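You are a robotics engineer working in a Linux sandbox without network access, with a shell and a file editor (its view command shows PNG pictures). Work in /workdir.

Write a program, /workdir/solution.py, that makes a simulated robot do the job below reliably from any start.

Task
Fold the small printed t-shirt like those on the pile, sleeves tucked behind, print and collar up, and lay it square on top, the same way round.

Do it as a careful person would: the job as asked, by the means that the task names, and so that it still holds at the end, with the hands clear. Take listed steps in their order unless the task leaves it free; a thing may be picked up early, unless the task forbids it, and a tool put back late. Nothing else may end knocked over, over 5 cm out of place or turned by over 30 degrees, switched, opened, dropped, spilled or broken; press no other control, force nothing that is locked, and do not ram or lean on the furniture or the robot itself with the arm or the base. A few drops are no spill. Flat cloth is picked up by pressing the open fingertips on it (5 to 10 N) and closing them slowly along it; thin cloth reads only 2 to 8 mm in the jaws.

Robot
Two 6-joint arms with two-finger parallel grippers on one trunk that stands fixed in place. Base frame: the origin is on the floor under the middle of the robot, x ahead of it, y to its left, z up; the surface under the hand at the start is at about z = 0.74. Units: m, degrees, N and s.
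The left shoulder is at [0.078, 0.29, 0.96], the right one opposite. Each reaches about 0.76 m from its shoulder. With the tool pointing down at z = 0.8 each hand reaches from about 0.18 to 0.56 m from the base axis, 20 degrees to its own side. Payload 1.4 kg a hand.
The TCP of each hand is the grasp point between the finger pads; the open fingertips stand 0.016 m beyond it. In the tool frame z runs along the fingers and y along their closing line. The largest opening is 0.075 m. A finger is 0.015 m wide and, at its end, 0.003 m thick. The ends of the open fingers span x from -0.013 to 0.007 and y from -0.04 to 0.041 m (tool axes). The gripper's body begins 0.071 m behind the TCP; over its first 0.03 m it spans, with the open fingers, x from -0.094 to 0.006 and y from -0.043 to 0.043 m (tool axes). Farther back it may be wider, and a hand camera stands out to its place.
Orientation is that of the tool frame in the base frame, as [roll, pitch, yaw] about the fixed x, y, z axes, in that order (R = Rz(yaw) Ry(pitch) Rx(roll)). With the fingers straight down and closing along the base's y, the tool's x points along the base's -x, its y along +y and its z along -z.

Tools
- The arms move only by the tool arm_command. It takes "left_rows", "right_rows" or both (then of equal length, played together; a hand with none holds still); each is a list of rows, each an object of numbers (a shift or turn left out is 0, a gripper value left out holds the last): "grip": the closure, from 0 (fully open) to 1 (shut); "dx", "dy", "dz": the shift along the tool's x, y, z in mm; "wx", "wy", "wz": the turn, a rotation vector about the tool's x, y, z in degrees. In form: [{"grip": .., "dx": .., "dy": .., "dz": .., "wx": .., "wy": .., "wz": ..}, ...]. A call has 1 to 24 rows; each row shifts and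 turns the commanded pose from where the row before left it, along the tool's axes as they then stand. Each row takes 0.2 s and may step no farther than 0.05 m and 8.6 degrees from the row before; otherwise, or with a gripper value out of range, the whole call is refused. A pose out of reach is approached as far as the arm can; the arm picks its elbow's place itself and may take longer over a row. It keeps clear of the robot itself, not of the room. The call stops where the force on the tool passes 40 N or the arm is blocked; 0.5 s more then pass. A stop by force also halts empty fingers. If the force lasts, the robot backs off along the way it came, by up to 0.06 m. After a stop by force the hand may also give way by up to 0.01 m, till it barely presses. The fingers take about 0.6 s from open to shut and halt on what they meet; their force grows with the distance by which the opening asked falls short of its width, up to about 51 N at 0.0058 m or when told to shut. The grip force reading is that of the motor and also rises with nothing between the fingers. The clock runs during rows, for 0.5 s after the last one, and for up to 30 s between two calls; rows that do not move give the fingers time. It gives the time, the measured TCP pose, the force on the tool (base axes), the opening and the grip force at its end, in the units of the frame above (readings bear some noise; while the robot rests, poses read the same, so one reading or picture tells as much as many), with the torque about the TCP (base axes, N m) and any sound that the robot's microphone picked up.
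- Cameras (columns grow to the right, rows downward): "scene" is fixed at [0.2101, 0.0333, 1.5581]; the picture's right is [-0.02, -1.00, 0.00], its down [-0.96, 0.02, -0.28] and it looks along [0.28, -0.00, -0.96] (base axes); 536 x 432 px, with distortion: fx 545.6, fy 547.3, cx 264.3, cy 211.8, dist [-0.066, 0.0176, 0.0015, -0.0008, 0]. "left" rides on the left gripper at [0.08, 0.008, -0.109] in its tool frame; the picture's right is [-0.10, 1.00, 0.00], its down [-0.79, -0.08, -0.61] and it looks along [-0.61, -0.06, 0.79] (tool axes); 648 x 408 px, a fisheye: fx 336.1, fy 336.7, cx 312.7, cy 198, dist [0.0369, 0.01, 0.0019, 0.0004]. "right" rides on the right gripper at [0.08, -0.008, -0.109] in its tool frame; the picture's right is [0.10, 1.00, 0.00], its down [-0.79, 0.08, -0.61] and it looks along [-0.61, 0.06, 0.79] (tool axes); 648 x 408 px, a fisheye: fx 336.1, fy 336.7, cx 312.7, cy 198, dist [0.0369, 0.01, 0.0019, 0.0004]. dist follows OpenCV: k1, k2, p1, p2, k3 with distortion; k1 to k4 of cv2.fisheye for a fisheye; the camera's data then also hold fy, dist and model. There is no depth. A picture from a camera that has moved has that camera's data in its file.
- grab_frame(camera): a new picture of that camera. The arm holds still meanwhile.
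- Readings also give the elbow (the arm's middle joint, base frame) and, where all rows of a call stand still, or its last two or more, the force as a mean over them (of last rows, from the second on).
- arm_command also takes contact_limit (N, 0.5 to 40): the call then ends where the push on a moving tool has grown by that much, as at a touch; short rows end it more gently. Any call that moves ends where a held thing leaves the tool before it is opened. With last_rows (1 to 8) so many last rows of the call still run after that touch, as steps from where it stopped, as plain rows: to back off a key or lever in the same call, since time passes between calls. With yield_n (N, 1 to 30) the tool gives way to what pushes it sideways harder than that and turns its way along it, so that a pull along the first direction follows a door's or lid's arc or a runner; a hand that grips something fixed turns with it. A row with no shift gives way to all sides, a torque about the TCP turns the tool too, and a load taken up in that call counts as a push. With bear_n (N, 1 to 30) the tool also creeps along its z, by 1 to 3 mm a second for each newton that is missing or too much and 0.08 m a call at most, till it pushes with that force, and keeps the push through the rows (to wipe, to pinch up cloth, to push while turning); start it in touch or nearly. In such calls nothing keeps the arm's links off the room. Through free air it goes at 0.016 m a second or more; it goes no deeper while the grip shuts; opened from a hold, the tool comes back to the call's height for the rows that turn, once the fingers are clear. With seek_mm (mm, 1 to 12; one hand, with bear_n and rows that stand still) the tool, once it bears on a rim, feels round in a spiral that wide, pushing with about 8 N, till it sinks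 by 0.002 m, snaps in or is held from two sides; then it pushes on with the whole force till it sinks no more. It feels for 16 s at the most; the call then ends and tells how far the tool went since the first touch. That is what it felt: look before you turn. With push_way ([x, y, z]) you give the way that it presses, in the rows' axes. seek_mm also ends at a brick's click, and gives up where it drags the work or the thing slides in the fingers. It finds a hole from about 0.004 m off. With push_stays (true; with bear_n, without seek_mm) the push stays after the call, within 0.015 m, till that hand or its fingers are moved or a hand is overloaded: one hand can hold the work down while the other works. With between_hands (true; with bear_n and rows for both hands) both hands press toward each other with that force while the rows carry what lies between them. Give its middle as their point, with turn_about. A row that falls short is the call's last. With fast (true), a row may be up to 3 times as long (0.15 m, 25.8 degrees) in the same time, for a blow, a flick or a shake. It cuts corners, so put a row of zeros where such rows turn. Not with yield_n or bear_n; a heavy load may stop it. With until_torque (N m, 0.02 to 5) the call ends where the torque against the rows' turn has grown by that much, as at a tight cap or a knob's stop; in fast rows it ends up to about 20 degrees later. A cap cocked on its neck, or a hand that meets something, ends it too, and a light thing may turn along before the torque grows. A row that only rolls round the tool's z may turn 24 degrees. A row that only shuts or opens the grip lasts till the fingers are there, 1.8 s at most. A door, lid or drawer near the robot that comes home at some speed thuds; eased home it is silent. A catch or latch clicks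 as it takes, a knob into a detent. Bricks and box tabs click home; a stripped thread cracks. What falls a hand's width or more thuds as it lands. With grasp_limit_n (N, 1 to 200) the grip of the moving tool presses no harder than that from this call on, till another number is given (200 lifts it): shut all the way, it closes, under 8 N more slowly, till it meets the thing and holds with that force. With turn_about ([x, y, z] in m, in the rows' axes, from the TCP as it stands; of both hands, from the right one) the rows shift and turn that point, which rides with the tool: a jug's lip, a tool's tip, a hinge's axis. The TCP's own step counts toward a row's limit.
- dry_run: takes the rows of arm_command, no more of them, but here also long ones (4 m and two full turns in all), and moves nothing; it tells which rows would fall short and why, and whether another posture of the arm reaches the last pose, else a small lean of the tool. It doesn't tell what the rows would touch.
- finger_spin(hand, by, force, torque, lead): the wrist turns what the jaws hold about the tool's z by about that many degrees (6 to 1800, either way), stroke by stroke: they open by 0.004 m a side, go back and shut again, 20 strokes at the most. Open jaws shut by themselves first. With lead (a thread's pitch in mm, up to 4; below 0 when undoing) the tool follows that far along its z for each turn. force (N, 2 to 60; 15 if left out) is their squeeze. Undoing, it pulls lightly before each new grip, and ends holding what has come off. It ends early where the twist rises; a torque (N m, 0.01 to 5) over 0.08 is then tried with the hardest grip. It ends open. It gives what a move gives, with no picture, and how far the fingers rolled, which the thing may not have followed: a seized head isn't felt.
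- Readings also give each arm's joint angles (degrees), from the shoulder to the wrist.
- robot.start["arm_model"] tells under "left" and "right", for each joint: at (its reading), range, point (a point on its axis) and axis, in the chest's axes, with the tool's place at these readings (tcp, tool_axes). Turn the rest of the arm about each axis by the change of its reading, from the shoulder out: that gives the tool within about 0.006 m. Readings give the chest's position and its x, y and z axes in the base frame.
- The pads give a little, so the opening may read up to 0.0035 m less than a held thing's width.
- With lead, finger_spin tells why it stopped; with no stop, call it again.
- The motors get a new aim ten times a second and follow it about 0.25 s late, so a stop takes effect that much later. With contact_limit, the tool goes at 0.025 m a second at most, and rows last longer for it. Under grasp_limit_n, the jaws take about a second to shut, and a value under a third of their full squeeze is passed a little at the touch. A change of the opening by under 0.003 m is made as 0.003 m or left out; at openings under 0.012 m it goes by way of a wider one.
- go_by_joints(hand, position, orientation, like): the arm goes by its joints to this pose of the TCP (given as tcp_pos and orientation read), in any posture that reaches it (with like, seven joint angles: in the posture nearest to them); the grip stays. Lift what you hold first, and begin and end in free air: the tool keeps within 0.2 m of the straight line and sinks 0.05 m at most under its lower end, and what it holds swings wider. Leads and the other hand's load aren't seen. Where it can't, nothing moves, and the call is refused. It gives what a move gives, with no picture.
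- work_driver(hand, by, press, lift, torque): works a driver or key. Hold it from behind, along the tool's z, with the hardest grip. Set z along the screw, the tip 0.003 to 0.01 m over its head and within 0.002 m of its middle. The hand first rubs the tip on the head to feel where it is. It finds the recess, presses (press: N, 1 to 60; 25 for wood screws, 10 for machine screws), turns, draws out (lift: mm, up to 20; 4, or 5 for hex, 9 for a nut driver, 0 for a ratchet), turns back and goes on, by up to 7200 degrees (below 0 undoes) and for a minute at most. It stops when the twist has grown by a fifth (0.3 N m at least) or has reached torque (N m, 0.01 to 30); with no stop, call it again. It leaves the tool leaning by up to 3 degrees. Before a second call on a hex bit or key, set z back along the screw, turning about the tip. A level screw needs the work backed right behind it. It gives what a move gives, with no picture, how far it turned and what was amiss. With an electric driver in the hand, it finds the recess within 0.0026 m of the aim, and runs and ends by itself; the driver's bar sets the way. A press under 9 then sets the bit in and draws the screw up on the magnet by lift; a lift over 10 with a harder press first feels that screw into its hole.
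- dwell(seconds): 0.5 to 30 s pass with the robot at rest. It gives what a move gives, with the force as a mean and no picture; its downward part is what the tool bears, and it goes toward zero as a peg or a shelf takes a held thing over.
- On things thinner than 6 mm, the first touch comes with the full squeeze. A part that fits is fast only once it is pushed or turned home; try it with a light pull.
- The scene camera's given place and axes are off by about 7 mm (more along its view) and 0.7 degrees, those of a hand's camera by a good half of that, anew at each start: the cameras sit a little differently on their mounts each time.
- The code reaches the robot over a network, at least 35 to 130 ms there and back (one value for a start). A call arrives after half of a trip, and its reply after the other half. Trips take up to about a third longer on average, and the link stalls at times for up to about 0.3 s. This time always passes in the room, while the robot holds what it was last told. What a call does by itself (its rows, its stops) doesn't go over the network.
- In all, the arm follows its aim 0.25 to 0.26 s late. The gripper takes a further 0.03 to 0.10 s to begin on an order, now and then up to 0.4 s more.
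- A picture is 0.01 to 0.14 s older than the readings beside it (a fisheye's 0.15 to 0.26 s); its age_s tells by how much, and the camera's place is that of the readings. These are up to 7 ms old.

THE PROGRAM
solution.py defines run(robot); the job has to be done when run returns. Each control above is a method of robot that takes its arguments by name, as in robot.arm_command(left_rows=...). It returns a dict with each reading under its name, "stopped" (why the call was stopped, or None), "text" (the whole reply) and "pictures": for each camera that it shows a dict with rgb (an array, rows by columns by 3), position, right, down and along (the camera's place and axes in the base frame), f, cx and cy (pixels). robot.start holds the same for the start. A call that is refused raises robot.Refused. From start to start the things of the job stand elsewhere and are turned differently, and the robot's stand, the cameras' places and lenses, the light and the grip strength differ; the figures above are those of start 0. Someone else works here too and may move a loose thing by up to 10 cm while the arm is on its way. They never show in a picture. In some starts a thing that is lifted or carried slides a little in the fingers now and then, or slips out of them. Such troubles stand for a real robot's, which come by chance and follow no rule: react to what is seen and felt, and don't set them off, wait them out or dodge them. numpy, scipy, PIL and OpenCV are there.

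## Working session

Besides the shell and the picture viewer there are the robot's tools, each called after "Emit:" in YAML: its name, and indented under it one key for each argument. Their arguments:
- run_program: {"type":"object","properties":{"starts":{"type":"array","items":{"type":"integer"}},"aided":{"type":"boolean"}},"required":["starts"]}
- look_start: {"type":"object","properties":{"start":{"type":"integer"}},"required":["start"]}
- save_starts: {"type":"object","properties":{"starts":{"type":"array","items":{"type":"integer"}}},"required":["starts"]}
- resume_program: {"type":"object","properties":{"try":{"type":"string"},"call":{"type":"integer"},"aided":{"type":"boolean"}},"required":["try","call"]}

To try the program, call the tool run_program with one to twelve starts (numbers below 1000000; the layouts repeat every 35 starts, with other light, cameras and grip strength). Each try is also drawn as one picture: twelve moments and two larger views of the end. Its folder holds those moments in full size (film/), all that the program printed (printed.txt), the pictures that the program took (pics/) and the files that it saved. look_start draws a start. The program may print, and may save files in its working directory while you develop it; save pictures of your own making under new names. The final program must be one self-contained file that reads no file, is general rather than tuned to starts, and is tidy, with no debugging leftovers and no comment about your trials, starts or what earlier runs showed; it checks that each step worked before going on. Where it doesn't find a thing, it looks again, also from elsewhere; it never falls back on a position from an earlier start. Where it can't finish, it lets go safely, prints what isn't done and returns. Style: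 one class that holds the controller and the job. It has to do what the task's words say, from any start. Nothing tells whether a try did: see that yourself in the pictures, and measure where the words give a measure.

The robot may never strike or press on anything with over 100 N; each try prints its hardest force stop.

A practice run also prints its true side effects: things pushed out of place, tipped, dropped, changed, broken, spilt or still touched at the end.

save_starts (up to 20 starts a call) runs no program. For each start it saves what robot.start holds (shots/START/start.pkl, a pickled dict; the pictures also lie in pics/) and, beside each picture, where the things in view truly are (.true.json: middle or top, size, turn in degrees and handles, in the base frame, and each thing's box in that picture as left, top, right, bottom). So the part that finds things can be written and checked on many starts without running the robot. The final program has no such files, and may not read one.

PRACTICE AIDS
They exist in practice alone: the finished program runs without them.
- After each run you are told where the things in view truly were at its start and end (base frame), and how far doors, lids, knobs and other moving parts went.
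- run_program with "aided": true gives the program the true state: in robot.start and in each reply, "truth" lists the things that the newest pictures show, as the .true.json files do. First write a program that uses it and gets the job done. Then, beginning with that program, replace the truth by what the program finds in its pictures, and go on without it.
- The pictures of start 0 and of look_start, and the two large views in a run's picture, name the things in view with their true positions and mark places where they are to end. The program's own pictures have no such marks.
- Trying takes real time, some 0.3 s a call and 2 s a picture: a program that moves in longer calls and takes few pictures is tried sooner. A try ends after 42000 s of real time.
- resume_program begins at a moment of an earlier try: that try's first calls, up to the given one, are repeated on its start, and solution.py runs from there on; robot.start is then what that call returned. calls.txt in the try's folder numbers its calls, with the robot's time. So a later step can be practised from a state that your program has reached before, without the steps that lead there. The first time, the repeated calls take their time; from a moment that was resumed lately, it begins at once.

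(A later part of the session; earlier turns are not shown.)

```bash
cd /workdir && cat src/*.py | sed -n '520,1060p'
```

```text
            view, points = self.corrected(picture, errors), laid(errors)
            outward = np.c_[place(np.r_[0, 0, errors[THING][2]], *normals.T), np.zeros(len(points))]
            found, across, edges = find_edges(view, points, outward, reach)
            shown = np.isfinite(sample(view, project(view, points)[None])[0, :, 0])
            if thick:
                shown &= ((points - view['position']) * outward).sum(1) > 0.05
            found &= shown
            if found.sum() < 20:
                return False
            scale, slopes = max(0.8, reach / 6), np.zeros((found.sum(), len(errors)))
            misses = offsets(errors)
            for k in own:
                slopes[:, k] = (offsets(errors + 1e-5 * np.eye(len(errors))[k]) - misses) / 1e-5
            for _ in range(3):
                weights = 1 / (1 + (misses / scale) ** 2) / (3 * scale) ** 2
                information = prior + slopes.T @ (slopes * weights[:, None])
                errors -= np.linalg.solve(information, slopes.T @ (weights * misses) + prior @ (errors - before))
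                misses = offsets(errors)
        if (np.abs(misses) < 2).sum() < 0.6 * shown.sum():
            return False
        errors[JITTER] = 0
        self.errors, self.doubt = errors, np.linalg.inv(information)
        return True

    def flat_fit(self, picture):
        """How well the flat shirt's outline fits round one of the picture's prints, and in which frame."""
        outline, normals = edge_points(FLAT_HALF)
        view, best = self.corrected(picture), (0.0, None)
        for mark, level in find_prints(top_view(view, TABLE)):
            for turn in range(-30, 31, 2):
                frame = shifted(mark + [0, 0, turn], -PRINT_U)
                rims = np.array([place(frame, *(outline + out * normals).T) for out in (-0.018, 0.018)])
                light = sample(view, project(view, np.dstack([rims, np.full(rims.shape[:2], TABLE)]))).max(-1)
                score = np.mean((light[0] < 1.5 * level) & (light[1] > 1.5 * level))
                best = max(best, (score, frame), key=lambda pair: pair[0])
        return best

    def even_view(self, picture, height, point):
        """The picture as seen from above, with the table round that point brought to an even grey."""
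        view = top_view(self.corrected(picture), height)
        around = view[(np.linalg.norm(GRID - point, axis=-1) < 0.3) & np.isfinite(view[..., 0])]
        return view * GREY / np.percentile(around, 85, axis=0) if len(around) else view

    def cloth_near(self, frame):
        """The points (x, y) that the shirt covers which lies about in this frame, and how far up (u) it shows.

        What the scene camera doesn't show of its lower half, a hand looks at.
        """
        u, v = np.moveaxis(local(frame, GRID), -1, 0)
        core = (np.abs(u - 0.2) < 0.2) & (np.abs(v) < 0.1)
        allowed = (GRID[..., 0] > TABLE_EDGE) & (beyond_edges(self.pile, GRID) > 0.015)
        view = self.even_view(self.look('scene'), TABLE + 0.006, place(frame, 0.22))
        view[self.blind] = np.nan
        rim = np.searchsorted(GRID[:, 0, 0], TABLE_EDGE + 0.02)
        for _ in range(5):
            cloth = dark_cloth(view, core, allowed)
            # What is dark along the table's edge is cloth only where it goes on over the table.
            cloth[:rim] &= cloth[rim]
            hidden = ndimage.binary_dilation(cloth, iterations=2) & np.isnan(view[..., 0]) & allowed
            missing = GRID[hidden & (u < 0.23) if cloth.any() else core]
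            if len(missing) < 20:
                return GRID[cloth], u[hidden & (u > 0.23) & (np.abs(v) < 0.11)].min(initial=NECK_U)
            target = missing[np.linalg.norm(missing - missing[-1], axis=1) < 0.2].mean(0)
            hand = hand_for(target)
            bearing = heading_of(target - self.arms[hand]['points'][0, :2])
            picture = self.look_at(hand, np.r_[target + 0.05 * way(bearing), TABLE], bearing, 0, 0.34)
            view = filled(view, self.even_view(picture, TABLE + 0.006, place(frame, 0.22)))
            self.move(self.aside(hand))
        raise Trouble("the shirt doesn't show where it was laid")

    def along_edges(self, frame, middle):
        """The shirt's frame by its hem and the line that `middle` makes of its right and left edges (v).

        Also gives its points (x, y) and its widths.
        """
        points, length = self.cloth_near(frame)
        for _ in range(2):
            u, v = local(frame, points).T
            columns = [u[np.abs(v - across) < 0.005] for across in np.arange(-0.05, 0.051, 0.01)]
            hem = np.median([column.min() for column in columns if len(column)] or [u.min()])
            stations = np.arange(hem + 0.05, min(length - 0.01, hem + 0.39), 0.02)
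            rows = [v[np.abs(u - station) < 0.01] for station in stations]
            if len(rows) < 4 or not all(map(len, rows)):
                raise Trouble('the shirt is bunched up')
            slope, offset = np.polyfit(stations - hem, [middle(row.min(), row.max()) for row in rows], 1)
            frame, length = shifted(frame, hem, offset, heading_of([1, slope])), length - hem
        return frame, points, np.array([np.ptp(row) for row in rows])

    # ---- Finding things ----

    def aside(self, *hands):
        """The point of a path at which these hands, or both, are open and out of the scene camera's view."""
        poses = {hand: ([0.3, 0.42 * SIDE[hand], 1.0], tool(10 * SIDE[hand])) for hand in hands or SIDE}
        return dict(poses, opening=OPEN)

    def survey(self):
        """Pictures of the table, first from above and then from the hands at one place after another."""
        yield self.look('scene')
        for hand in ('right', 'left'):
            for x, y in ((0.38, 0.38), (0.46, 0.25), (0.4, 0.53), (0.46, 0.05)):
                yield self.look_at(hand, np.array([x, y * SIDE[hand], TABLE]), 30 * SIDE[hand], -5, 0.37)
            self.move(self.aside(hand))

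    def find_shirt(self):
        """The frame of the flat shirt."""
        for picture in self.survey():
            score, frame = self.flat_fit(picture)
            if score > 0.6:
                self.expect(frame, TABLE, [0.03, 0.03, 5, 0.001])
                if self.align(picture, FLAT_HALF):
                    if picture['name'] in SIDE:
                        self.move(self.aside())
                    return self.errors[THING][:3].copy()
        raise Trouble('no flat shirt was found')

    def calibrate(self, shirt):
        """Measures the errors of arms and cameras against the flat shirt's outline. Gives its frame anew."""
        for hand, side in SIDE.items():
            fitted = 0
            for u, v, yaw, tilt, distance in ((0.2, 0.04, -20, -10, 0.36), (0.3, 0, 30, 22, 0.34),
                                              (0.36, 0, -10, 32, 0.34), (0.2, 0.02, -55, 8, 0.32),
                                              (0.25, -0.04, -90, 30, 0.33), (0.2, 0.08, -95, -15, 0.34),
                                              (0.12, 0.08, -30, -22, 0.3)):
                target = np.r_[place(shirt, u, v * side), TABLE]
                fitted += self.align(self.look_at(hand, target, yaw * side, tilt, distance), FLAT_HALF)
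            self.move(self.aside(hand))
            if fitted < 3:
                raise Trouble(f"the {hand} hand's camera doesn't make out the shirt")
        return self.errors[THING][:3].copy()

    def find_blind_cells(self, shirt):
        """Notes what is dark in the scene camera's view besides the flat shirt, so that it isn't taken for cloth."""
        light = self.even_view(self.look('scene'), TABLE + 0.006, place(shirt, 0.22)).max(-1)
        corners = (place(shirt, *whole(FLAT_HALF).T) - GRID[0, 0]) / CELL
        flat = cv2.fillPoly(np.zeros(light.shape, 'u1'), [np.int32(corners[:, ::-1].round())], 1)
        bare = ~ndimage.binary_dilation(flat, iterations=5) & (GRID[..., 0] > TABLE_EDGE + 0.013)
        self.blind = ndimage.binary_dilation(bare & (light < GREY / 2), iterations=2)

    def views_of(self, pile, top):
        """Pictures from over the pile, by the hand on its side."""
        hand = hand_for(pile)
        for yaw, v in ((70, 0.01), (20, 0), (-60, -0.01)):
            yield self.look_at(hand, np.r_[place(pile, 0, v * SIDE[hand]), top], yaw * SIDE[hand], -20, 0.28)
        self.move(self.aside())

    def measure_pile(self, pile, top):
        """Measures the frame and height of the pile's top shirt, which is about there. Tells whether it showed."""
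        fitted = 0
        for picture in self.views_of(pile, top):
            found = nearest_print(top_view(self.corrected(picture), top), pile)
            if found and not fitted:
                self.expect(found[0], top - FOLDED_THICKNESS / 2, [0.02, 0.02, 10, 0.015])
            if found or fitted:
                fitted += self.align(picture, FOLDED_HALF, thick=True)
        if fitted:
            self.pile, self.top = self.errors[THING][:3].copy(), self.errors[THING][3] + FOLDED_THICKNESS / 2
        return fitted > 0

    def find_pile(self, shirt):
        """Measures the pile where it last was, or else looks for a print other than that of the shirt."""
        if self.pile is not None and self.measure_pile(self.pile, self.top):
            return
        top = TABLE + 3 * FOLDED_THICKNESS
        for picture in self.survey():
            for mark, _ in find_prints(top_view(self.corrected(picture), top)):
                apart = np.linalg.norm(mark[:2] - place(shirt, PRINT_U)) > 0.15
                if apart and self.measure_pile(np.r_[mark[:2], 0], top):
                    return
        raise Trouble('no pile was found')

    def fold_line(self, side, u):
        """The v at which that side is folded under, so far up the shirt."""
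        return side * (FOLD_LINES[0 if side * self.pile[1] > 0 else 1] - TAPER * (u - CHEST_U))

    def find_tucked(self, shirt, side):
        """The frame of the shirt that is tucked under on that side, by that fold and the hem's other corner."""
        line = self.fold_line(side, PRINT_U) - 0.002 * side
        shirt, points, widths = self.along_edges(shirt, lambda right, left: (left if side > 0 else right) - line)
        if abs(np.median(widths[:8]) - HALF_WIDTH - abs(line)) > 0.05:
            raise Trouble("the shirt's first side isn't tucked under")
        outward = local(shirt, points) @ [-1, -side]
        corner = points[outward > outward.max() - 0.006].mean(0) + place(np.r_[0, 0, shirt[2]], -0.002, -0.002 * side)
        heading = heading_of(place(shirt, PRINT_U) - corner) - side * heading_of([PRINT_U, HALF_WIDTH])
        if abs(heading - shirt[2]) > 12:
            raise Trouble("the shirt's open side doesn't lie flat")
        return shifted(np.r_[place(shirt, PRINT_U), heading], -PRINT_U)

    def find_strip(self, shirt):
        """The frame of the strip that the shirt is with both sides tucked under."""
        shirt, _, widths = self.along_edges(shirt, lambda right, left: (right + left) / 2)
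        if abs(np.median(widths) - sum(FOLD_LINES)) > 0.045:
            raise Trouble("the shirt's second side isn't tucked under")
        return shirt

    def look_at_top(self):
        """The frame of the print on top of the pile, and the points (x, y) of the cloth round it."""
        height = self.top + FOLDED_THICKNESS
        views = [self.even_view(picture, height, self.pile[:2]) for picture in self.views_of(self.pile, height)]
        found = nearest_print(functools.reduce(filled, views), self.pile)
        if not found:
            raise Trouble('no print shows on top of the pile')
        core = beyond_edges(self.pile, GRID) < -0.01
        return found[0], GRID[dark_cloth(np.fmax.reduce(views), core, GRID[..., 0] > TABLE_EDGE + 0.04)]

    # ---- Handling cloth ----

    def reaching(self, hand, point, heading):
        """Tool axes for pressing on that point with the jaws across the heading, tilted as far as the reach needs."""
        tilt = np.interp(self.distance(hand, point), [0.44, 0.57, 0.65], [0, 30, 40])
        bearing = heading_of(point - self.arms[hand]['points'][0, :2])
        leeway = max(0, tilt - 20)
        return tool(heading + np.clip(bearing - heading, -leeway, leeway), tilt)

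    def above(self, spots, height, **more):
        """The point of a path that is so high over these spots {hand: (place on the table, tool axes)}."""
        return dict({hand: (np.r_[point, TABLE + height], axes) for hand, (point, axes) in spots.items()}, **more)

    def raised(self, height, **more):
        return dict({hand: (tip + height * UP, axes) for hand, (tip, axes) in self.goal.items()}, **more)

    def press_on(self, spots, opening, force):
        """Sets the open fingertips down on these spots."""
        self.move(self.above(spots, 0.06, opening=opening), self.above(spots, 0.02, step=0.02))
        with contextlib.suppress(Blocked):
            self.move(self.above(spots, 0, step=0.01))
        # The soft joints press by how far the command lies beyond the touch, which may have come early.
        for press in (force, 0.7 * force):
            touch = {hand: (np.r_[point, max(TABLE, self.true_chain(hand, self.joints(hand))[0][2] - 0.002)], axes)
                     for hand, (point, axes) in spots.items()}
            with contextlib.suppress(Blocked):
                return self.move(dict(touch, press=press, rows=2))
        raise Trouble("the fingertips don't get down on the cloth")

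    def holds(self, hand):
        return 0.001 < self.reading[hand + '_opening'] < 0.015

    def pinch(self, spots):
        """Pinches up the cloth on these spots, trying again where the jaws stay empty."""
        self.spots.update(spots)
        for force in (7, 9, 10):
            self.press_on(spots, PINCH_OPENING, force)
            self.set_jaws(spots, 0, grasp_limit_n=45)
            spots = {hand: spot for hand, spot in spots.items() if not self.holds(hand)}
            if not spots:
                return
            self.set_jaws(spots, 0.02)
        raise Trouble('the jaws found no cloth')

    def carry(self, *path):
        self.move(*path)
        if not all(map(self.holds, SIDE)):
            raise Trouble('the cloth slipped from the jaws')

    def release(self):
        self.spots = {}
        self.set_jaws(SIDE, 0.022)
        self.move(self.raised(0.08), self.aside())

    def put_back(self):
        """Lays what the hands still hold down where they pinched it, and clears them."""
        if self.spots:
            height = max(self.goal[hand][0][2] for hand in self.spots) - TABLE
            with contextlib.suppress(Trouble):
                self.move(self.above(self.spots, height, step=0.03), self.above(self.spots, 0.02, step=0.02))
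        for _ in range(2):
            with contextlib.suppress(Trouble):
                return self.release()

    def pull_closer(self, shirt, by):
        """Slides the flat shirt by its hem toward the robot."""
        def spots(u, v):
            return {hand: (place(shirt, u, v * side), tool(shirt[2], -15)) for hand, side in SIDE.items()}

        end = spots(0.03 - by, 0.1)
        self.move(self.above(spots(0.03, 0.12), 0.14))
        self.press_on(spots(0.03, 0.1), OPEN, 4)
        self.move(self.above(end, 0, press=4, step=0.01), self.above(end, 0, rows=2))
        self.move(self.raised(0.1, step=0.03), self.aside())

    def tuck(self, shirt, end, side, lift, beyond):
        """Lifts the shirt by that side's fold line and lays it in the end frame with the side underneath.

        The far hand takes the shoulder, the other one the hem.
        """
        def on_line(frame, u, out=0.0):
            return place(frame, u, self.fold_line(side, u) + side * out)

        def hanging(frame, out, height, roll, step):
            point = {'step': step}
            for hand, u in along.items():
                tip = on_line(frame, u + (0.004 if hand == far else -0.004), out)
                lean = -side * inward * roll
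                if hand == near:
                    crowding = inward * (tip[1] - 0.003 * frame[2])
                    lean = max(lean, np.interp(crowding, [-0.14, -0.04, 0.07], [-35, 0, 38]))
                turned = spin(UP * np.radians(frame[2] - shirt[2])) @ spots[hand][1]
                point[hand] = (np.r_[tip, TABLE + height], leaned(turned, frame[2] + 90 * inward, lean))
            return point

        far, near, inward = self.far, OTHER[self.far], SIDE[self.far]
        along = {near: max(HEM_U, HEM_X - 0.015 - on_line(shirt, 0)[0]), far: SHOULDER_U}
        while self.distance(far, on_line(shirt, along[far])) > PINCH_REACH + 0.01:
            along[far] -= 0.005
            if along[far] < PRINT_U:
                raise Trouble("the shirt's shoulder is out of reach")
        hem, shoulder = (on_line(shirt, u) for u in along.values())
        spots = {near: (hem, tool(shirt[2], np.interp(hem[0], [0.22, 0.29], [-22, 0]))),
                 far: (shoulder, self.reaching(far, shoulder, shirt[2]))}
        over = {hand: (np.r_[point + 0.07 * SIDE[hand] * way(shirt[2] + 90), 0.88], axes)
                for hand, (point, axes) in spots.items()}
        lean = np.interp(hem[1] * inward, [-0.05, 0.08], [0, 38])
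        if lean > 8:
            # The near hand pinches first and leans out of the other arm's way.
            self.move({near: over[near]})
            self.pinch({near: spots[near]})
            self.move({near: (np.r_[hem, TABLE + 0.01], leaned(spots[near][1], shirt[2] + 90 * inward, lean)),
                       far: over[far]})
            self.pinch({far: spots[far]})
        else:
            self.move(over)
            self.pinch(spots)
        back = lift - 0.03
        high = hanging(end, -back, lift, 20, 0.035)
        self.carry(hanging(shirt, -0.025, 0.06, 6, 0.03),
                   hanging((shirt + end) / 2, -0.6 * back, 0.9 * lift, 14, 0.035), high, high)
        self.carry(hanging(end, 0.01 - back, lift - 0.025, 20, 0.02), hanging(end, -0.045, 0.075, 20, 0.022),
                   hanging(end, beyond - 0.012, 0.03, 20, 0.02), hanging(end, beyond, 0.018, 20, 0.02))
        self.release()

    def pinch_fold(self, strip):
        """Pinches all layers of the strip at both ends of its last fold. Gives how far from the middle.

        Where one hand misses the tucked side, both pinch anew, so that they gather the same length of cloth.
        """
        spread = dict.fromkeys(SIDE, FOLD_PINCH)
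        self.move(self.above({hand: self.fold_spot(hand, strip, FOLD_U, FOLD_PINCH + 0.04) for hand in SIDE}, 0.15))
        for next_out in (0.007, -0.005, None):
            self.pinch({hand: self.fold_spot(hand, strip, FOLD_U, spread[hand]) for hand in SIDE})
            thin = [hand for hand in SIDE if self.reading[hand + '_opening'] < ALL_LAYERS]
            if not thin or next_out is None:
                return spread
            spread.update(dict.fromkeys(thin, FOLD_PINCH + next_out))
            self.set_jaws(SIDE, PINCH_OPENING)

    def fold_spot(self, hand, frame, u, out, roll=0.0):
        """The place so far out on that hand's side of the frame, and tool axes that point inward and close along u."""
        tilt = FOLD_TILTS[hand != hand_for(self.pile)] + roll
        return place(frame, u, out * SIDE[hand]), tool(frame[2] - 90 * SIDE[hand], tilt)

    def lay_on(self, strip):
        """Lifts the strip by its middle, so that it hangs in two halves, and lays it on the pile."""
        def held(frame, u, height, step, rolls, **more):
            point = dict(more, step=step)
            for hand in SIDE:
                spot = self.fold_spot(hand, frame, u + lead[hand], spread[hand] + 0.003, rolls[hand])
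                point.update(self.above({hand: spot}, height + (droop if hand == near else -droop)))
            return point

        spread, lead = self.pinch_fold(strip), dict.fromkeys(SIDE, 0.0)
        near, level, edge = hand_for(self.pile), self.top - TABLE, FOLDED_LENGTH / 2
        rolls, hanging = {hand: FOLD_ROLLS[hand != near] for hand in SIDE}, level + UPPER_LENGTH
        droop = DROOP * (self.far != near)
        # Too much roll buckles the collar: what the long reach adds to it, the hand next to the pile takes off.
        landing = held(self.pile, edge + 0.01, hanging, 0, rolls)
        added = sum(-SIDE[hand] * self.forced_turn(hand, *landing[hand])[:2] for hand in SIDE) @ way(self.pile[2])
        eased = dict(rolls, **{near: rolls[near] - EASING * max(0, np.degrees(added) - SPARE_ROLL)})
        lift = (held(strip, FOLD_U + 0.01, 0.12, 0.03, dict.fromkeys(SIDE, 0)),
                held(strip, FOLD_U + 0.02, hanging + 0.04, 0.04, eased))
        # A wrist that can't turn all the way with the shirt draws its corner back, and so is led ahead.
        laid = held(self.pile, -edge, level + 0.025, 0, rolls)
        lead = {hand: 0.016 * side * self.forced_turn(hand, *laid[hand])[2] for hand, side in SIDE.items()}
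        self.carry(*lift, held(self.pile, edge + 0.01, hanging + 0.04, 0.035, eased),
                   held(self.pile, edge + 0.01, hanging + 0.035, 0.035, eased, rows=2))
        self.carry(held(self.pile, edge + 0.01, hanging, 0.02, eased),
                   held(self.pile, 0.04 - edge, level + 0.035, 0.025, rolls),
                   held(self.pile, 0.02 - edge, level + 0.025, 0.02, rolls))
        self.release()

    def press_top(self, spots, opening, force, stroke=(0, 0)):
        """Presses the open fingertips on the shirt at each spot (u, v) of the pile, and draws them along the stroke."""
        def at(spot, height, **more):
            tip = np.r_[place(self.pile, *spot), self.top + TOP_LEVEL + height]
            return dict({hand_for(self.pile): (tip, tool(self.pile[2]))}, **more)

        self.move(at((0, 0), 0.1, opening=opening))
        for spot in spots:
            end = np.add(spot, stroke)
            try:
                self.move(at(spot, 0.05), at(spot, 0.006, step=0.025), at(spot, 0, press=force, rows=2),
                          at(end, 0, press=force, step=0.006, rows=0), at(end, 0.006, rows=2),
                          at(end, 0.055, step=0.03))
            except Blocked:
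                self.move(self.raised(0.055, step=0.03))
        self.move(at((0, 0), 0.1))

    def slide_pile(self, forward, by):
        """Pushes the pile from its side, by so much toward its left and, as far as friction allows, forward."""
        def at(v, z, **more):
            u = slant * (v - toward * FOLDED_WIDTH / 3) - 0.015
            return dict({hand: (np.r_[place(self.pile, u, v - toward * FOLDED_WIDTH / 2), z], axes)}, **more)

        hand, toward, slant = hand_for(self.pile), np.sign(by), np.clip(forward / by, -SLANT, SLANT)
        tilt, gap = (-12, 0.04) if toward == SIDE[hand] else (0, 0.02)
        axes, low, high = tool(self.pile[2] - 90 * toward, tilt), TABLE + 0.009, self.top + 0.13
        self.move(at(-toward * gap, high, opening=OPEN), at(-toward * gap, self.top + 0.04, step=0.03),
                  at(-toward * gap, low, step=0.015))
        self.move(at(by, low, step=0.008), at(by, low), at(by - toward * 0.012, low, step=0.01),
                  at(by - toward * 0.02, high, step=0.03))
        self.pile = shifted(self.pile, slant * by, by)

    def slide_needed(self):
        """The shift (u, v) that brings the pile's far edge within reach of both hands."""
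        hand = OTHER[hand_for(self.pile)]
        forward = PILE_X - self.pile[0] if self.pile[0] > PILE_X + 0.02 else 0.0
        for by in np.arange(-forward / SLANT, 0.25, 0.005):
            farthest = place(self.pile, forward + FOLDED_LENGTH / 2 + 0.01, (FOLD_PINCH + by) * SIDE[hand])
            if self.distance(hand, farthest) < CARRY_REACH:
                return (forward, by * SIDE[hand]) if by > 0.012 else (0.0, 0.0)
        raise Trouble('the pile is out of reach')

    # ---- The job ----

    def find_things(self):
        self.move(self.aside())
        shirt = self.calibrate(self.find_shirt())
        self.find_blind_cells(shirt)
        self.find_pile(shirt)

    def tuck_first_side(self):
        shirt = self.find_shirt()
        self.far = 'right' if place(shirt, 0.05)[1] > -0.012 else 'left'
        side = SIDE[self.far]
        line = self.fold_line(side, SHOULDER_U)
        for _ in range(3):
            excess = self.distance(self.far, place(shirt, SHOULDER_U, line)) - PINCH_REACH
            room = shirt[0] - HEM_X + 0.01
            if excess < 0.005 or room < 0.02:
                break
            self.pull_closer(shirt, min(1.15 * excess + 0.01, room))
            shirt = self.find_shirt()
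        # The shirt is laid down turned toward the far hand's arm, which can then reach its other shoulder.
        end = np.array([HEM_X, side * max(-0.035, side * shirt[1] + 0.02), 20 * side])
        if side * self.pile[1] > 0:
            for pile, room in ((self.pile, 0.06), (shifted(self.pile, *self.slide_needed()), 0.04)):
                gap = (side * local(end, place(pile, *whole(FOLDED_HALF).T))[:, 1]).min() - abs(line)
                end[1] -= side * max(0, room - gap)
        self.tuck(shirt, end, side, LIFTS[0], 0.0)
        self.shirt = self.find_tucked(end, side)

    def tuck_second_side(self):
        shirt = self.find_tucked(self.shirt, SIDE[self.far])
        self.tuck(shirt, shirt, -SIDE[self.far], LIFTS[1], 0.008)
        self.shirt = self.find_strip(shirt)

    def fold_onto_pile(self):
        """Folds the strip onto the pile, which is first brought within reach if need be."""
        self.find_pile(self.shirt)
        for _ in range(2):
            if any(self.slide_needed()):
                self.home = self.pile if self.home is None else self.home
                self.slide_pile(*self.slide_needed())
                self.find_pile(self.shirt)
        self.lay_on(self.find_strip(self.shirt))

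    def straighten(self):
        """Strokes the shoulders outward to the pile's edges, which draws the collar taut and toward the middle.

        The first strokes aim a little beyond, so as to take up all the slack.
        """
        for edge in SHOULDER_EDGES:
            mark, points = self.look_at_top()
            collar, (u, v) = local(self.pile, place(mark, *COLLAR))[1], local(self.pile, points).T
            across = v[np.abs(u - SHOULDER[0]) < 0.022]
            gap, side = max((edge - 0.3 * side * collar - (side * across).max(initial=0), side) for side in (1, -1))
            if gap < EDGE_LEEWAY:
                return
            stroke = (0.005, side * min(STROKE_GAIN * gap, 0.045))
            self.press_top([(SHOULDER[0], collar + side * SHOULDER[1])], 0.02, STROKE_FORCE, stroke)

    def pat_flat(self):
        self.press_top(itertools.product((-0.08, -0.037, 0.006, 0.05), (-0.045, 0.045)), 0.045, PAT_FORCE)

    def check_shirt(self):
        mark, points = self.look_at_top()
        if np.abs(local(self.pile, mark)).max() > 0.03 or abs(local(self.pile, place(mark, *COLLAR))[1]) > 0.035:
            raise Trouble("the shirt doesn't lie square on the pile")
        if (beyond_edges(self.pile, points) > 0.025).sum() > 20:
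            raise Trouble("the shirt reaches out over the pile's edge")

    def slide_pile_home(self):
        """Slides the pile back to where it stood, and follows it by the print on its top."""
        if self.home is None:
            return
        offset = self.look_at_top()[0][:2] - self.pile[:2]
        for _ in range(3):
            forward, by = local(self.pile, self.home)
            self.slide_pile(forward, by + np.copysign(0.006, by))
            self.pile[:2] = self.look_at_top()[0][:2] - offset
            if (np.abs(local(self.pile, self.home)) < [0.04, 0.025]).all():
                return
        raise Trouble("the pile doesn't slide back")

    def attempt(self, step):
        """Does a step; where that goes wrong, lets go and does it once more. Tells whether it worked."""
        for _ in range(2):
            try:
                step()
                return True
            except Trouble as trouble:
                print(f"Trouble in '{title(step)}': {trouble}")
                self.put_back()
                # The hands take the second look at the table's near edge.
                self.blind |= GRID[..., 0] < HEM_X + 0.03
        return False

    def run(self):
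        steps = [self.find_things, self.tuck_first_side, self.tuck_second_side, self.fold_onto_pile, self.straighten,
                 self.pat_flat, self.check_shirt]
        undone = list(itertools.dropwhile(self.attempt, steps))
        if not self.attempt(self.slide_pile_home):
            undone.append(self.slide_pile_home)
        print('Not done: ' + ', '.join(map(title, undone)) if undone else 'The shirt lies folded on the pile.')


def run(robot):
    ShirtFolder(robot).run()
```

Emit:
run_program:
  starts: [570,579,592,580,590,531,534,574,583,576,585,568]
  aided: true

```text
start 570: the program ran to its end; ended at 322 s after 162 calls; force stops 0; side effects: none; picture: runs/040_start570/film.png
truly, at the start (base frame, m): small printed t-shirt middle [0.488, -0.069, 0.742], its own corners (two of the hem, then the upper outer ends) [[0.28, 0.127, 0.742], [0.237, -0.204, 0.742], [0.569, -0.334, 0.743], [0.634, 0.166, 0.743]], the middle of its top edge [0.689, -0.095, 0.742], 100% lying open; folded printed t-shirt middle [0.35, -0.481, 0.792], turned -94.0 degrees; folded printed t-shirt middle [0.354, -0.49, 0.771], turned -93.0 degrees; folded printed t-shirt middle [0.359, -0.487, 0.75], turned -96.0 degrees
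truly, at the end (base frame, m): small printed t-shirt middle [0.336, -0.479, 0.816], its own corners (two of the hem, then the upper outer ends) [[0.442, -0.433, 0.806], [0.411, -0.488, 0.804], [0.401, -0.479, 0.816], [0.38, -0.489, 0.818]], the middle of its top edge [0.443, -0.479, 0.804], 27% lying open; folded printed t-shirt middle [0.353, -0.482, 0.792], turned -95.0 degrees; folded printed t-shirt middle [0.356, -0.487, 0.771], turned -95.0 degrees; folded printed t-shirt middle [0.359, -0.487, 0.75], turned -95.0 degrees; banded t-shirt roll middle [0.472, -0.698, 0.76], turned -89.0 degrees
truly, parts that move: brown carton left bottom flap turns from 90 (shut) to 0 (open) degrees: 0 at the start, 0 to 0 on the way, 0 at the end; brown carton front bottom flap turns from 90 (shut) to 0 (open) degrees: 0 at the start, 0 to 0 on the way, 0 at the end; brown carton left wall turns from 90 (shut) to 0 (open) degrees: 2 at the start, 2 to 2 on the way, 2 at the end; brown carton left top flap turns from 90 (shut) to 0 (open) degrees: 0 at the start, 0 to 0 on the way, 0 at the end
The shirt lies folded on the pile.

start 579: the program ran to its end; ended at 342 s after 170 calls; force stops 0; side effects: none; picture: runs/040_start579/film.png
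truly, at the start (base frame, m): small printed t-shirt middle [0.522, -0.001, 0.742], its own corners (two of the hem, then the upper outer ends) [[0.3, 0.178, 0.742], [0.282, -0.155, 0.742], [0.623, -0.26, 0.743], [0.651, 0.244, 0.743]], the middle of its top edge [0.725, -0.013, 0.742], 100% lying open; folded printed t-shirt middle [0.371, -0.412, 0.792], turned -107.0 degrees; folded printed t-shirt middle [0.371, -0.423, 0.771], turned -106.0 degrees; folded printed t-shirt middle [0.378, -0.417, 0.75], turned -108.0 degrees
truly, at the end (base frame, m): small printed t-shirt middle [0.364, -0.414, 0.815], its own corners (two of the hem, then the upper outer ends) [[0.44, -0.435, 0.804], [0.43, -0.506, 0.809], [0.388, -0.431, 0.808], [0.402, -0.431, 0.819]], the middle of its top edge [0.463, -0.441, 0.804], 27% lying open; folded printed t-shirt middle [0.375, -0.414, 0.792], turned -108.0 degrees; folded printed t-shirt middle [0.377, -0.417, 0.771], turned -108.0 degrees; folded printed t-shirt middle [0.381, -0.418, 0.75], turned -108.0 degrees; banded t-shirt roll middle [0.472, -0.648, 0.76], turned -89.0 degrees
truly, parts that move: brown carton left bottom flap turns from 90 (shut) to 0 (open) degrees: 0 at the start, 0 to 0 on the way, 0 at the end; brown carton front bottom flap turns from 90 (shut) to 0 (open) degrees: 0 at the start, 0 to 0 on the way, 0 at the end; brown carton left wall turns from 90 (shut) to 0 (open) degrees: 2 at the start, 2 to 2 on the way, 2 at the end
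The shirt lies folded on the pile.

start 592: the program ran to its end; ended at 235 s after 128 calls; force stops 0; side effects: none; picture: runs/040_start592/film.png
truly, at the start (base frame, m): small printed t-shirt middle [0.476, 0.024, 0.742], its own corners (two of the hem, then the upper outer ends) [[0.251, 0.199, 0.742], [0.239, -0.134, 0.742], [0.582, -0.232, 0.743], [0.6, 0.272, 0.743]], the middle of its top edge [0.679, 0.017, 0.742], 100% lying open; folded printed t-shirt middle [0.306, -0.345, 0.792], turned -87.0 degrees; folded printed t-shirt middle [0.312, -0.348, 0.771], turned -85.0 degrees; folded printed t-shirt middle [0.318, -0.344, 0.75], turned -88.0 degrees
truly, at the end (base frame, m): small printed t-shirt middle [0.291, -0.344, 0.815], its own corners (two of the hem, then the upper outer ends) [[0.375, -0.305, 0.808], [0.384, -0.428, 0.811], [0.34, -0.382, 0.807], [0.351, -0.336, 0.818]], the middle of its top edge [0.396, -0.329, 0.806], 27% lying open; folded printed t-shirt middle [0.306, -0.345, 0.792], turned -87.0 degrees; folded printed t-shirt middle [0.312, -0.348, 0.771], turned -85.0 degrees; folded printed t-shirt middle [0.318, -0.344, 0.75], turned -88.0 degrees; banded t-shirt roll middle [0.422, -0.598, 0.76], turned -89.0 degrees
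truly, parts that move: brown carton left bottom flap turns from 90 (shut) to 0 (open) degrees: 0 at the start, 0 to 0 on the way, 0 at the end; brown carton left wall turns from 90 (shut) to 0 (open) degrees: 2 at the start, 2 to 2 on the way, 2 at the end; brown carton front bottom flap turns from 90 (shut) to 0 (open) degrees: 0 at the start, 0 to 0 on the way, 0 at the end
The shirt lies folded on the pile.

start 580: the program ran to its end; ended at 320 s after 157 calls; force stops 0; side effects: none; picture: runs/040_start580/film.png
truly, at the start (base frame, m): small printed t-shirt middle [0.506, -0.032, 0.742], its own corners (two of the hem, then the upper outer ends) [[0.286, 0.149, 0.742], [0.264, -0.183, 0.742], [0.604, -0.292, 0.743], [0.637, 0.212, 0.743]], the middle of its top edge [0.709, -0.046, 0.742], 100% lying open; folded printed t-shirt middle [0.437, -0.429, 0.792], turned -94.0 degrees; folded printed t-shirt middle [0.44, -0.438, 0.771], turned -93.0 degrees; folded printed t-shirt middle [0.446, -0.434, 0.75], turned -95.0 degrees
truly, at the end (base frame, m): small printed t-shirt middle [0.437, -0.429, 0.816], its own corners (two of the hem, then the upper outer ends) [[0.523, -0.405, 0.812], [0.518, -0.495, 0.808], [0.51, -0.415, 0.81], [0.47, -0.454, 0.812]], the middle of its top edge [0.551, -0.427, 0.803], 27% lying open; folded printed t-shirt middle [0.435, -0.427, 0.792], turned -96.0 degrees; folded printed t-shirt middle [0.439, -0.433, 0.771], turned -96.0 degrees; folded printed t-shirt middle [0.442, -0.432, 0.75], turned -95.0 degrees; banded t-shirt roll middle [0.472, -0.648, 0.76], turned -89.0 degrees
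truly, parts that move: brown carton left bottom flap turns from 90 (shut) to 0 (open) degrees: 0 at the start, 0 to 0 on the way, 0 at the end; brown carton left wall turns from 90 (shut) to 0 (open) degrees: 2 at the start, 2 to 2 on the way, 2 at the end; brown carton front bottom flap turns from 90 (shut) to 0 (open) degrees: 0 at the start, 0 to 0 on the way, 0 at the end; brown carton left top flap turns from 90 (shut) to 0 (open) degrees: 0 at the start, 0 to 0 on the way, 0 at the end; brown carton front top flap turns from 90 (shut) to 0 (open) degrees: 0 at the start, 0 to 0 on the way, 0 at the end
The shirt lies folded on the pile.

start 590: the program ran to its end; ended at 245 s after 131 calls; force stops 0; side effects: none; picture: runs/040_start590/film.png
truly, at the start (base frame, m): small printed t-shirt middle [0.438, 0.022, 0.742], its own corners (two of the hem, then the upper outer ends) [[0.231, 0.218, 0.742], [0.186, -0.112, 0.742], [0.518, -0.243, 0.743], [0.586, 0.257, 0.743]], the middle of its top edge [0.639, -0.005, 0.742], 100% lying open; folded printed t-shirt middle [0.374, -0.389, 0.792], turned -79.0 degrees; folded printed t-shirt middle [0.38, -0.39, 0.771], turned -78.0 degrees; folded printed t-shirt middle [0.384, -0.382, 0.75], turned -81.0 degrees
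truly, at the end (base frame, m): small printed t-shirt middle [0.36, -0.39, 0.815], its own corners (two of the hem, then the upper outer ends) [[0.419, -0.343, 0.808], [0.459, -0.441, 0.805], [0.382, -0.37, 0.81], [0.421, -0.405, 0.814]], the middle of its top edge [0.475, -0.378, 0.804], 28% lying open; folded printed t-shirt middle [0.373, -0.389, 0.792], turned -79.0 degrees; folded printed t-shirt middle [0.38, -0.39, 0.771], turned -78.0 degrees; folded printed t-shirt middle [0.384, -0.382, 0.75], turned -81.0 degrees; banded t-shirt roll middle [0.422, -0.598, 0.76], turned -89.0 degrees
truly, parts that move: brown carton left bottom flap turns from 90 (shut) to 0 (open) degrees: 0 at the start, 0 to 0 on the way, 0 at the end; brown carton left wall turns from 90 (shut) to 0 (open) degrees: 2 at the start, 2 to 2 on the way, 2 at the end; brown carton front bottom flap turns from 90 (shut) to 0 (open) degrees: 0 at the start, 0 to 0 on the way, 0 at the end; brown carton left top flap turns from 90 (shut) to 0 (open) degrees: 0 at the start, 0 to 0 on the way, 0 at the end; brown carton front top flap turns from 90 (shut) to 0 (open) degrees: 0 at the start, 0 to 0 on the way, 0 at the end
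The shirt lies folded on the pile.

start 531: the program ran to its end; ended at 292 s after 149 calls; force stops 0; side effects: none; picture: runs/040_start531/film.png
truly, at the start (base frame, m): small printed t-shirt middle [0.481, 0.003, 0.742], its own corners (two of the hem, then the upper outer ends) [[0.251, 0.171, 0.742], [0.248, -0.162, 0.742], [0.594, -0.25, 0.743], [0.598, 0.254, 0.743]], the middle of its top edge [0.684, 0.002, 0.742], 100% lying open; folded printed t-shirt middle [0.334, -0.442, 0.792], turned -81.0 degrees; folded printed t-shirt middle [0.34, -0.443, 0.771], turned -80.0 degrees; folded printed t-shirt middle [0.345, -0.436, 0.75], turned -83.0 degrees
truly, at the end (base frame, m): small printed t-shirt middle [0.318, -0.442, 0.817], its own corners (two of the hem, then the upper outer ends) [[0.387, -0.415, 0.809], [0.396, -0.483, 0.804], [0.368, -0.454, 0.816], [0.379, -0.429, 0.805]], the middle of its top edge [0.433, -0.425, 0.804], 29% lying open; folded printed t-shirt middle [0.336, -0.44, 0.792], turned -81.0 degrees; folded printed t-shirt middle [0.341, -0.438, 0.771], turned -79.0 degrees; folded printed t-shirt middle [0.346, -0.437, 0.75], turned -81.0 degrees; banded t-shirt roll middle [0.422, -0.648, 0.76], turned -89.0 degrees
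truly, parts that move: brown carton left bottom flap turns from 90 (shut) to 0 (open) degrees: 0 at the start, 0 to 0 on the way, 0 at the end; brown carton front bottom flap turns from 90 (shut) to 0 (open) degrees: 0 at the start, 0 to 0 on the way, 0 at the end; brown carton left wall turns from 90 (shut) to 0 (open) degrees: 2 at the start, 2 to 2 on the way, 2 at the end; brown carton left top flap turns from 90 (shut) to 0 (open) degrees: 0 at the start, 0 to 0 on the way, 0 at the end; brown carton front top flap turns from 90 (shut) to 0 (open) degrees: 0 at the start, 0 to 0 on the way, 0 at the end
The shirt lies folded on the pile.

start 534: the program ran to its end; ended at 241 s after 127 calls; force stops 0; side effects: none; picture: runs/040_start534/film.png
truly, at the start (base frame, m): small printed t-shirt middle [0.441, 0.107, 0.742], its own corners (two of the hem, then the upper outer ends) [[0.22, 0.287, 0.742], [0.2, -0.046, 0.742], [0.541, -0.152, 0.743], [0.571, 0.352, 0.743]], the middle of its top edge [0.644, 0.095, 0.742], 100% lying open; folded printed t-shirt middle [0.306, -0.301, 0.792], turned -87.0 degrees; folded printed t-shirt middle [0.313, -0.304, 0.771], turned -85.0 degrees; folded printed t-shirt middle [0.318, -0.3, 0.75], turned -88.0 degrees
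truly, at the end (base frame, m): small printed t-shirt middle [0.294, -0.3, 0.815], its own corners (two of the hem, then the upper outer ends) [[0.38, -0.273, 0.807], [0.377, -0.343, 0.814], [0.309, -0.292, 0.82], [0.367, -0.333, 0.819]], the middle of its top edge [0.406, -0.297, 0.804], 28% lying open; folded printed t-shirt middle [0.306, -0.301, 0.792], turned -87.0 degrees; folded printed t-shirt middle [0.313, -0.304, 0.771], turned -85.0 degrees; folded printed t-shirt middle [0.318, -0.3, 0.75], turned -88.0 degrees; banded t-shirt roll middle [0.422, -0.548, 0.76], turned -89.0 degrees; brown carton left bottom flap middle [0.43, -0.73, 0.748], turned to 0.0 degrees (shut 90.0, open 0.0)
truly, parts that move: brown carton left bottom flap turns from 90 (shut) to 0 (open) degrees: 0 at the start, 0 to 0 on the way, 0 at the end; brown carton front bottom flap turns from 90 (shut) to 0 (open) degrees: 0 at the start, 0 to 0 on the way, 0 at the end; brown carton left wall turns from 90 (shut) to 0 (open) degrees: 2 at the start, 2 to 2 on the way, 2 at the end; brown carton left top flap turns from 90 (shut) to 0 (open) degrees: 0 at the start, 0 to 0 on the way, 0 at the end
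The shirt lies folded on the pile.

start 574: the program ran to its end; ended at 308 s after 157 calls; force stops 0; side effects: none; picture: runs/040_start574/film.png
truly, at the start (base frame, m): small printed t-shirt middle [0.53, -0.073, 0.742], its own corners (two of the hem, then the upper outer ends) [[0.309, 0.107, 0.742], [0.289, -0.226, 0.742], [0.63, -0.332, 0.743], [0.659, 0.172, 0.743]], the middle of its top edge [0.733, -0.085, 0.742], 100% lying open; folded printed t-shirt middle [0.423, -0.48, 0.792], turned -86.0 degrees; folded printed t-shirt middle [0.43, -0.483, 0.771], turned -85.0 degrees; folded printed t-shirt middle [0.435, -0.478, 0.75], turned -87.0 degrees
truly, at the end (base frame, m): small printed t-shirt middle [0.409, -0.483, 0.816], its own corners (two of the hem, then the upper outer ends) [[0.476, -0.446, 0.808], [0.472, -0.489, 0.813], [0.467, -0.44, 0.819], [0.462, -0.483, 0.81]], the middle of its top edge [0.529, -0.469, 0.804], 28% lying open; folded printed t-shirt middle [0.424, -0.481, 0.792], turned -86.0 degrees; folded printed t-shirt middle [0.431, -0.478, 0.771], turned -85.0 degrees; folded printed t-shirt middle [0.435, -0.476, 0.75], turned -85.0 degrees; banded t-shirt roll middle [0.472, -0.698, 0.76], turned -89.0 degrees
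truly, parts that move: brown carton left bottom flap turns from 90 (shut) to 0 (open) degrees: 0 at the start, 0 to 0 on the way, 0 at the end; brown carton left wall turns from 90 (shut) to 0 (open) degrees: 2 at the start, 2 to 2 on the way, 2 at the end; brown carton front bottom flap turns from 90 (shut) to 0 (open) degrees: 0 at the start, 0 to 0 on the way, 0 at the end; brown carton left top flap turns from 90 (shut) to 0 (open) degrees: 0 at the start, 0 to 0 on the way, 0 at the end; brown carton front top flap turns from 90 (shut) to 0 (open) degrees: 0 at the start, 0 to 0 on the way, 0 at the end
The shirt lies folded on the pile.

start 583: the program ran to its end; ended at 300 s after 148 calls; force stops 0; side effects: none; picture: runs/040_start583/film.png
truly, at the start (base frame, m): small printed t-shirt middle [0.451, -0.035, 0.742], its own corners (two of the hem, then the upper outer ends) [[0.23, 0.145, 0.742], [0.21, -0.187, 0.742], [0.55, -0.294, 0.743], [0.581, 0.209, 0.743]], the middle of its top edge [0.654, -0.048, 0.742], 100% lying open; folded printed t-shirt middle [0.327, -0.398, 0.792], turned -98.0 degrees; folded printed t-shirt middle [0.33, -0.41, 0.771], turned -97.0 degrees; folded printed t-shirt middle [0.336, -0.407, 0.75], turned -99.0 degrees
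truly, at the end (base frame, m): small printed t-shirt middle [0.321, -0.396, 0.814], its own corners (two of the hem, then the upper outer ends) [[0.422, -0.328, 0.806], [0.405, -0.445, 0.81], [0.388, -0.39, 0.813], [0.369, -0.385, 0.82]], the middle of its top edge [0.433, -0.42, 0.804], 30% lying open; folded printed t-shirt middle [0.329, -0.396, 0.792], turned -98.0 degrees; folded printed t-shirt middle [0.332, -0.407, 0.771], turned -97.0 degrees; folded printed t-shirt middle [0.336, -0.409, 0.75], turned -99.0 degrees; banded t-shirt roll middle [0.422, -0.648, 0.76], turned -89.0 degrees
truly, parts that move: brown carton left bottom flap turns from 90 (shut) to 0 (open) degrees: 0 at the start, 0 to 0 on the way, 0 at the end; brown carton front bottom flap turns from 90 (shut) to 0 (open) degrees: 0 at the start, 0 to 0 on the way, 0 at the end; brown carton left wall turns from 90 (shut) to 0 (open) degrees: 2 at the start, 2 to 2 on the way, 2 at the end; brown carton left top flap turns from 90 (shut) to 0 (open) degrees: 0 at the start, 0 to 0 on the way, 0 at the end
The shirt lies folded on the pile.

start 576: the program ran to its end; ended at 325 s after 164 calls; force stops 0; side effects: none; picture: runs/040_start576/film.png
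truly, at the start (base frame, m): small printed t-shirt middle [0.503, 0.042, 0.742], its own corners (two of the hem, then the upper outer ends) [[0.263, 0.196, 0.742], [0.28, -0.137, 0.742], [0.63, -0.205, 0.743], [0.605, 0.299, 0.743]], the middle of its top edge [0.706, 0.052, 0.742], 100% lying open; folded printed t-shirt middle [0.351, -0.365, 0.792], turned -99.0 degrees; folded printed t-shirt middle [0.353, -0.378, 0.771], turned -98.0 degrees; folded printed t-shirt middle [0.359, -0.374, 0.75], turned -101.0 degrees
truly, at the end (base frame, m): small printed t-shirt middle [0.346, -0.365, 0.816], its own corners (two of the hem, then the upper outer ends) [[0.406, -0.372, 0.806], [0.421, -0.45, 0.811], [0.361, -0.402, 0.82], [0.407, -0.384, 0.806]], the middle of its top edge [0.454, -0.395, 0.806], 28% lying open; folded printed t-shirt middle [0.355, -0.364, 0.792], turned -102.0 degrees; folded printed t-shirt middle [0.356, -0.377, 0.771], turned -100.0 degrees; folded printed t-shirt middle [0.361, -0.377, 0.75], turned -101.0 degrees; banded t-shirt roll middle [0.422, -0.598, 0.76], turned -89.0 degrees
truly, parts that move: brown carton left bottom flap turns from 90 (shut) to 0 (open) degrees: 0 at the start, 0 to 0 on the way, 0 at the end; brown carton front bottom flap turns from 90 (shut) to 0 (open) degrees: 0 at the start, 0 to 0 on the way, 0 at the end; brown carton left wall turns from 90 (shut) to 0 (open) degrees: 2 at the start, 2 to 2 on the way, 2 at the end; brown carton left top flap turns from 90 (shut) to 0 (open) degrees: 0 at the start, 0 to 0 on the way, 0 at the end; brown carton front top flap turns from 90 (shut) to 0 (open) degrees: 0 at the start, 0 to 0 on the way, 0 at the end
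The shirt lies folded on the pile.

start 585: the program ran to its end; ended at 307 s after 155 calls; force stops 0; side effects: none; picture: runs/040_start585/film.png
truly, at the start (base frame, m): small printed t-shirt middle [0.533, -0.033, 0.742], its own corners (two of the hem, then the upper outer ends) [[0.304, 0.136, 0.742], [0.3, -0.197, 0.742], [0.644, -0.287, 0.743], [0.651, 0.218, 0.743]], the middle of its top edge [0.736, -0.036, 0.742], 100% lying open; folded printed t-shirt middle [0.362, -0.406, 0.792], turned -92.0 degrees; folded printed t-shirt middle [0.366, -0.414, 0.771], turned -91.0 degrees; folded printed t-shirt middle [0.371, -0.41, 0.75], turned -94.0 degrees
truly, at the end (base frame, m): small printed t-shirt middle [0.357, -0.403, 0.815], its own corners (two of the hem, then the upper outer ends) [[0.449, -0.385, 0.808], [0.44, -0.454, 0.812], [0.42, -0.383, 0.819], [0.392, -0.411, 0.809]], the middle of its top edge [0.469, -0.395, 0.804], 29% lying open; folded printed t-shirt middle [0.367, -0.406, 0.792], turned -93.0 degrees; folded printed t-shirt middle [0.37, -0.412, 0.771], turned -91.0 degrees; folded printed t-shirt middle [0.374, -0.413, 0.75], turned -93.0 degrees; banded t-shirt roll middle [0.472, -0.648, 0.76], turned -89.0 degrees
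truly, parts that move: brown carton left bottom flap turns from 90 (shut) to 0 (open) degrees: 0 at the start, 0 to 0 on the way, 0 at the end; brown carton front bottom flap turns from 90 (shut) to 0 (open) degrees: 0 at the start, 0 to 0 on the way, 0 at the end; brown carton left wall turns from 90 (shut) to 0 (open) degrees: 2 at the start, 2 to 2 on the way, 2 at the end; brown carton left top flap turns from 90 (shut) to 0 (open) degrees: 0 at the start, 0 to 0 on the way, 0 at the end
The shirt lies folded on the pile.

start 568: the program ran to its end; ended at 311 s after 150 calls; force stops 0; side effects: none; picture: runs/040_start568/film.png
truly, at the start (base frame, m): small printed t-shirt middle [0.445, -0.07, 0.742], its own corners (two of the hem, then the upper outer ends) [[0.204, 0.082, 0.742], [0.225, -0.25, 0.742], [0.575, -0.314, 0.743], [0.544, 0.189, 0.743]], the middle of its top edge [0.648, -0.057, 0.742], 100% lying open; folded printed t-shirt middle [0.438, -0.482, 0.792], turned -88.0 degrees; folded printed t-shirt middle [0.445, -0.487, 0.771], turned -87.0 degrees; folded printed t-shirt middle [0.448, -0.483, 0.75], turned -90.0 degrees
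truly, at the end (base frame, m): small printed t-shirt middle [0.441, -0.48, 0.816], its own corners (two of the hem, then the upper outer ends) [[0.523, -0.45, 0.809], [0.525, -0.496, 0.812], [0.501, -0.478, 0.819], [0.487, -0.475, 0.819]], the middle of its top edge [0.559, -0.476, 0.809], 28% lying open; folded printed t-shirt middle [0.444, -0.485, 0.792], turned -89.0 degrees; folded printed t-shirt middle [0.45, -0.485, 0.771], turned -89.0 degrees; folded printed t-shirt middle [0.453, -0.484, 0.75], turned -88.0 degrees; banded t-shirt roll middle [0.422, -0.698, 0.76], turned -89.0 degrees
truly, parts that move: brown carton left bottom flap turns from 90 (shut) to 0 (open) degrees: 0 at the start, 0 to 0 on the way, 0 at the end; brown carton left wall turns from 90 (shut) to 0 (open) degrees: 2 at the start, 2 to 2 on the way, 2 at the end; brown carton front bottom flap turns from 90 (shut) to 0 (open) degrees: 0 at the start, 0 to 0 on the way, 0 at the end; brown carton left top flap turns from 90 (shut) to 0 (open) degrees: 0 at the start, 0 to 0 on the way, 0 at the end; brown carton front top flap turns from 90 (shut) to 0 (open) degrees: 0 at the start, 0 to 0 on the way, 0 at the end
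The shirt lies folded on the pile.
```

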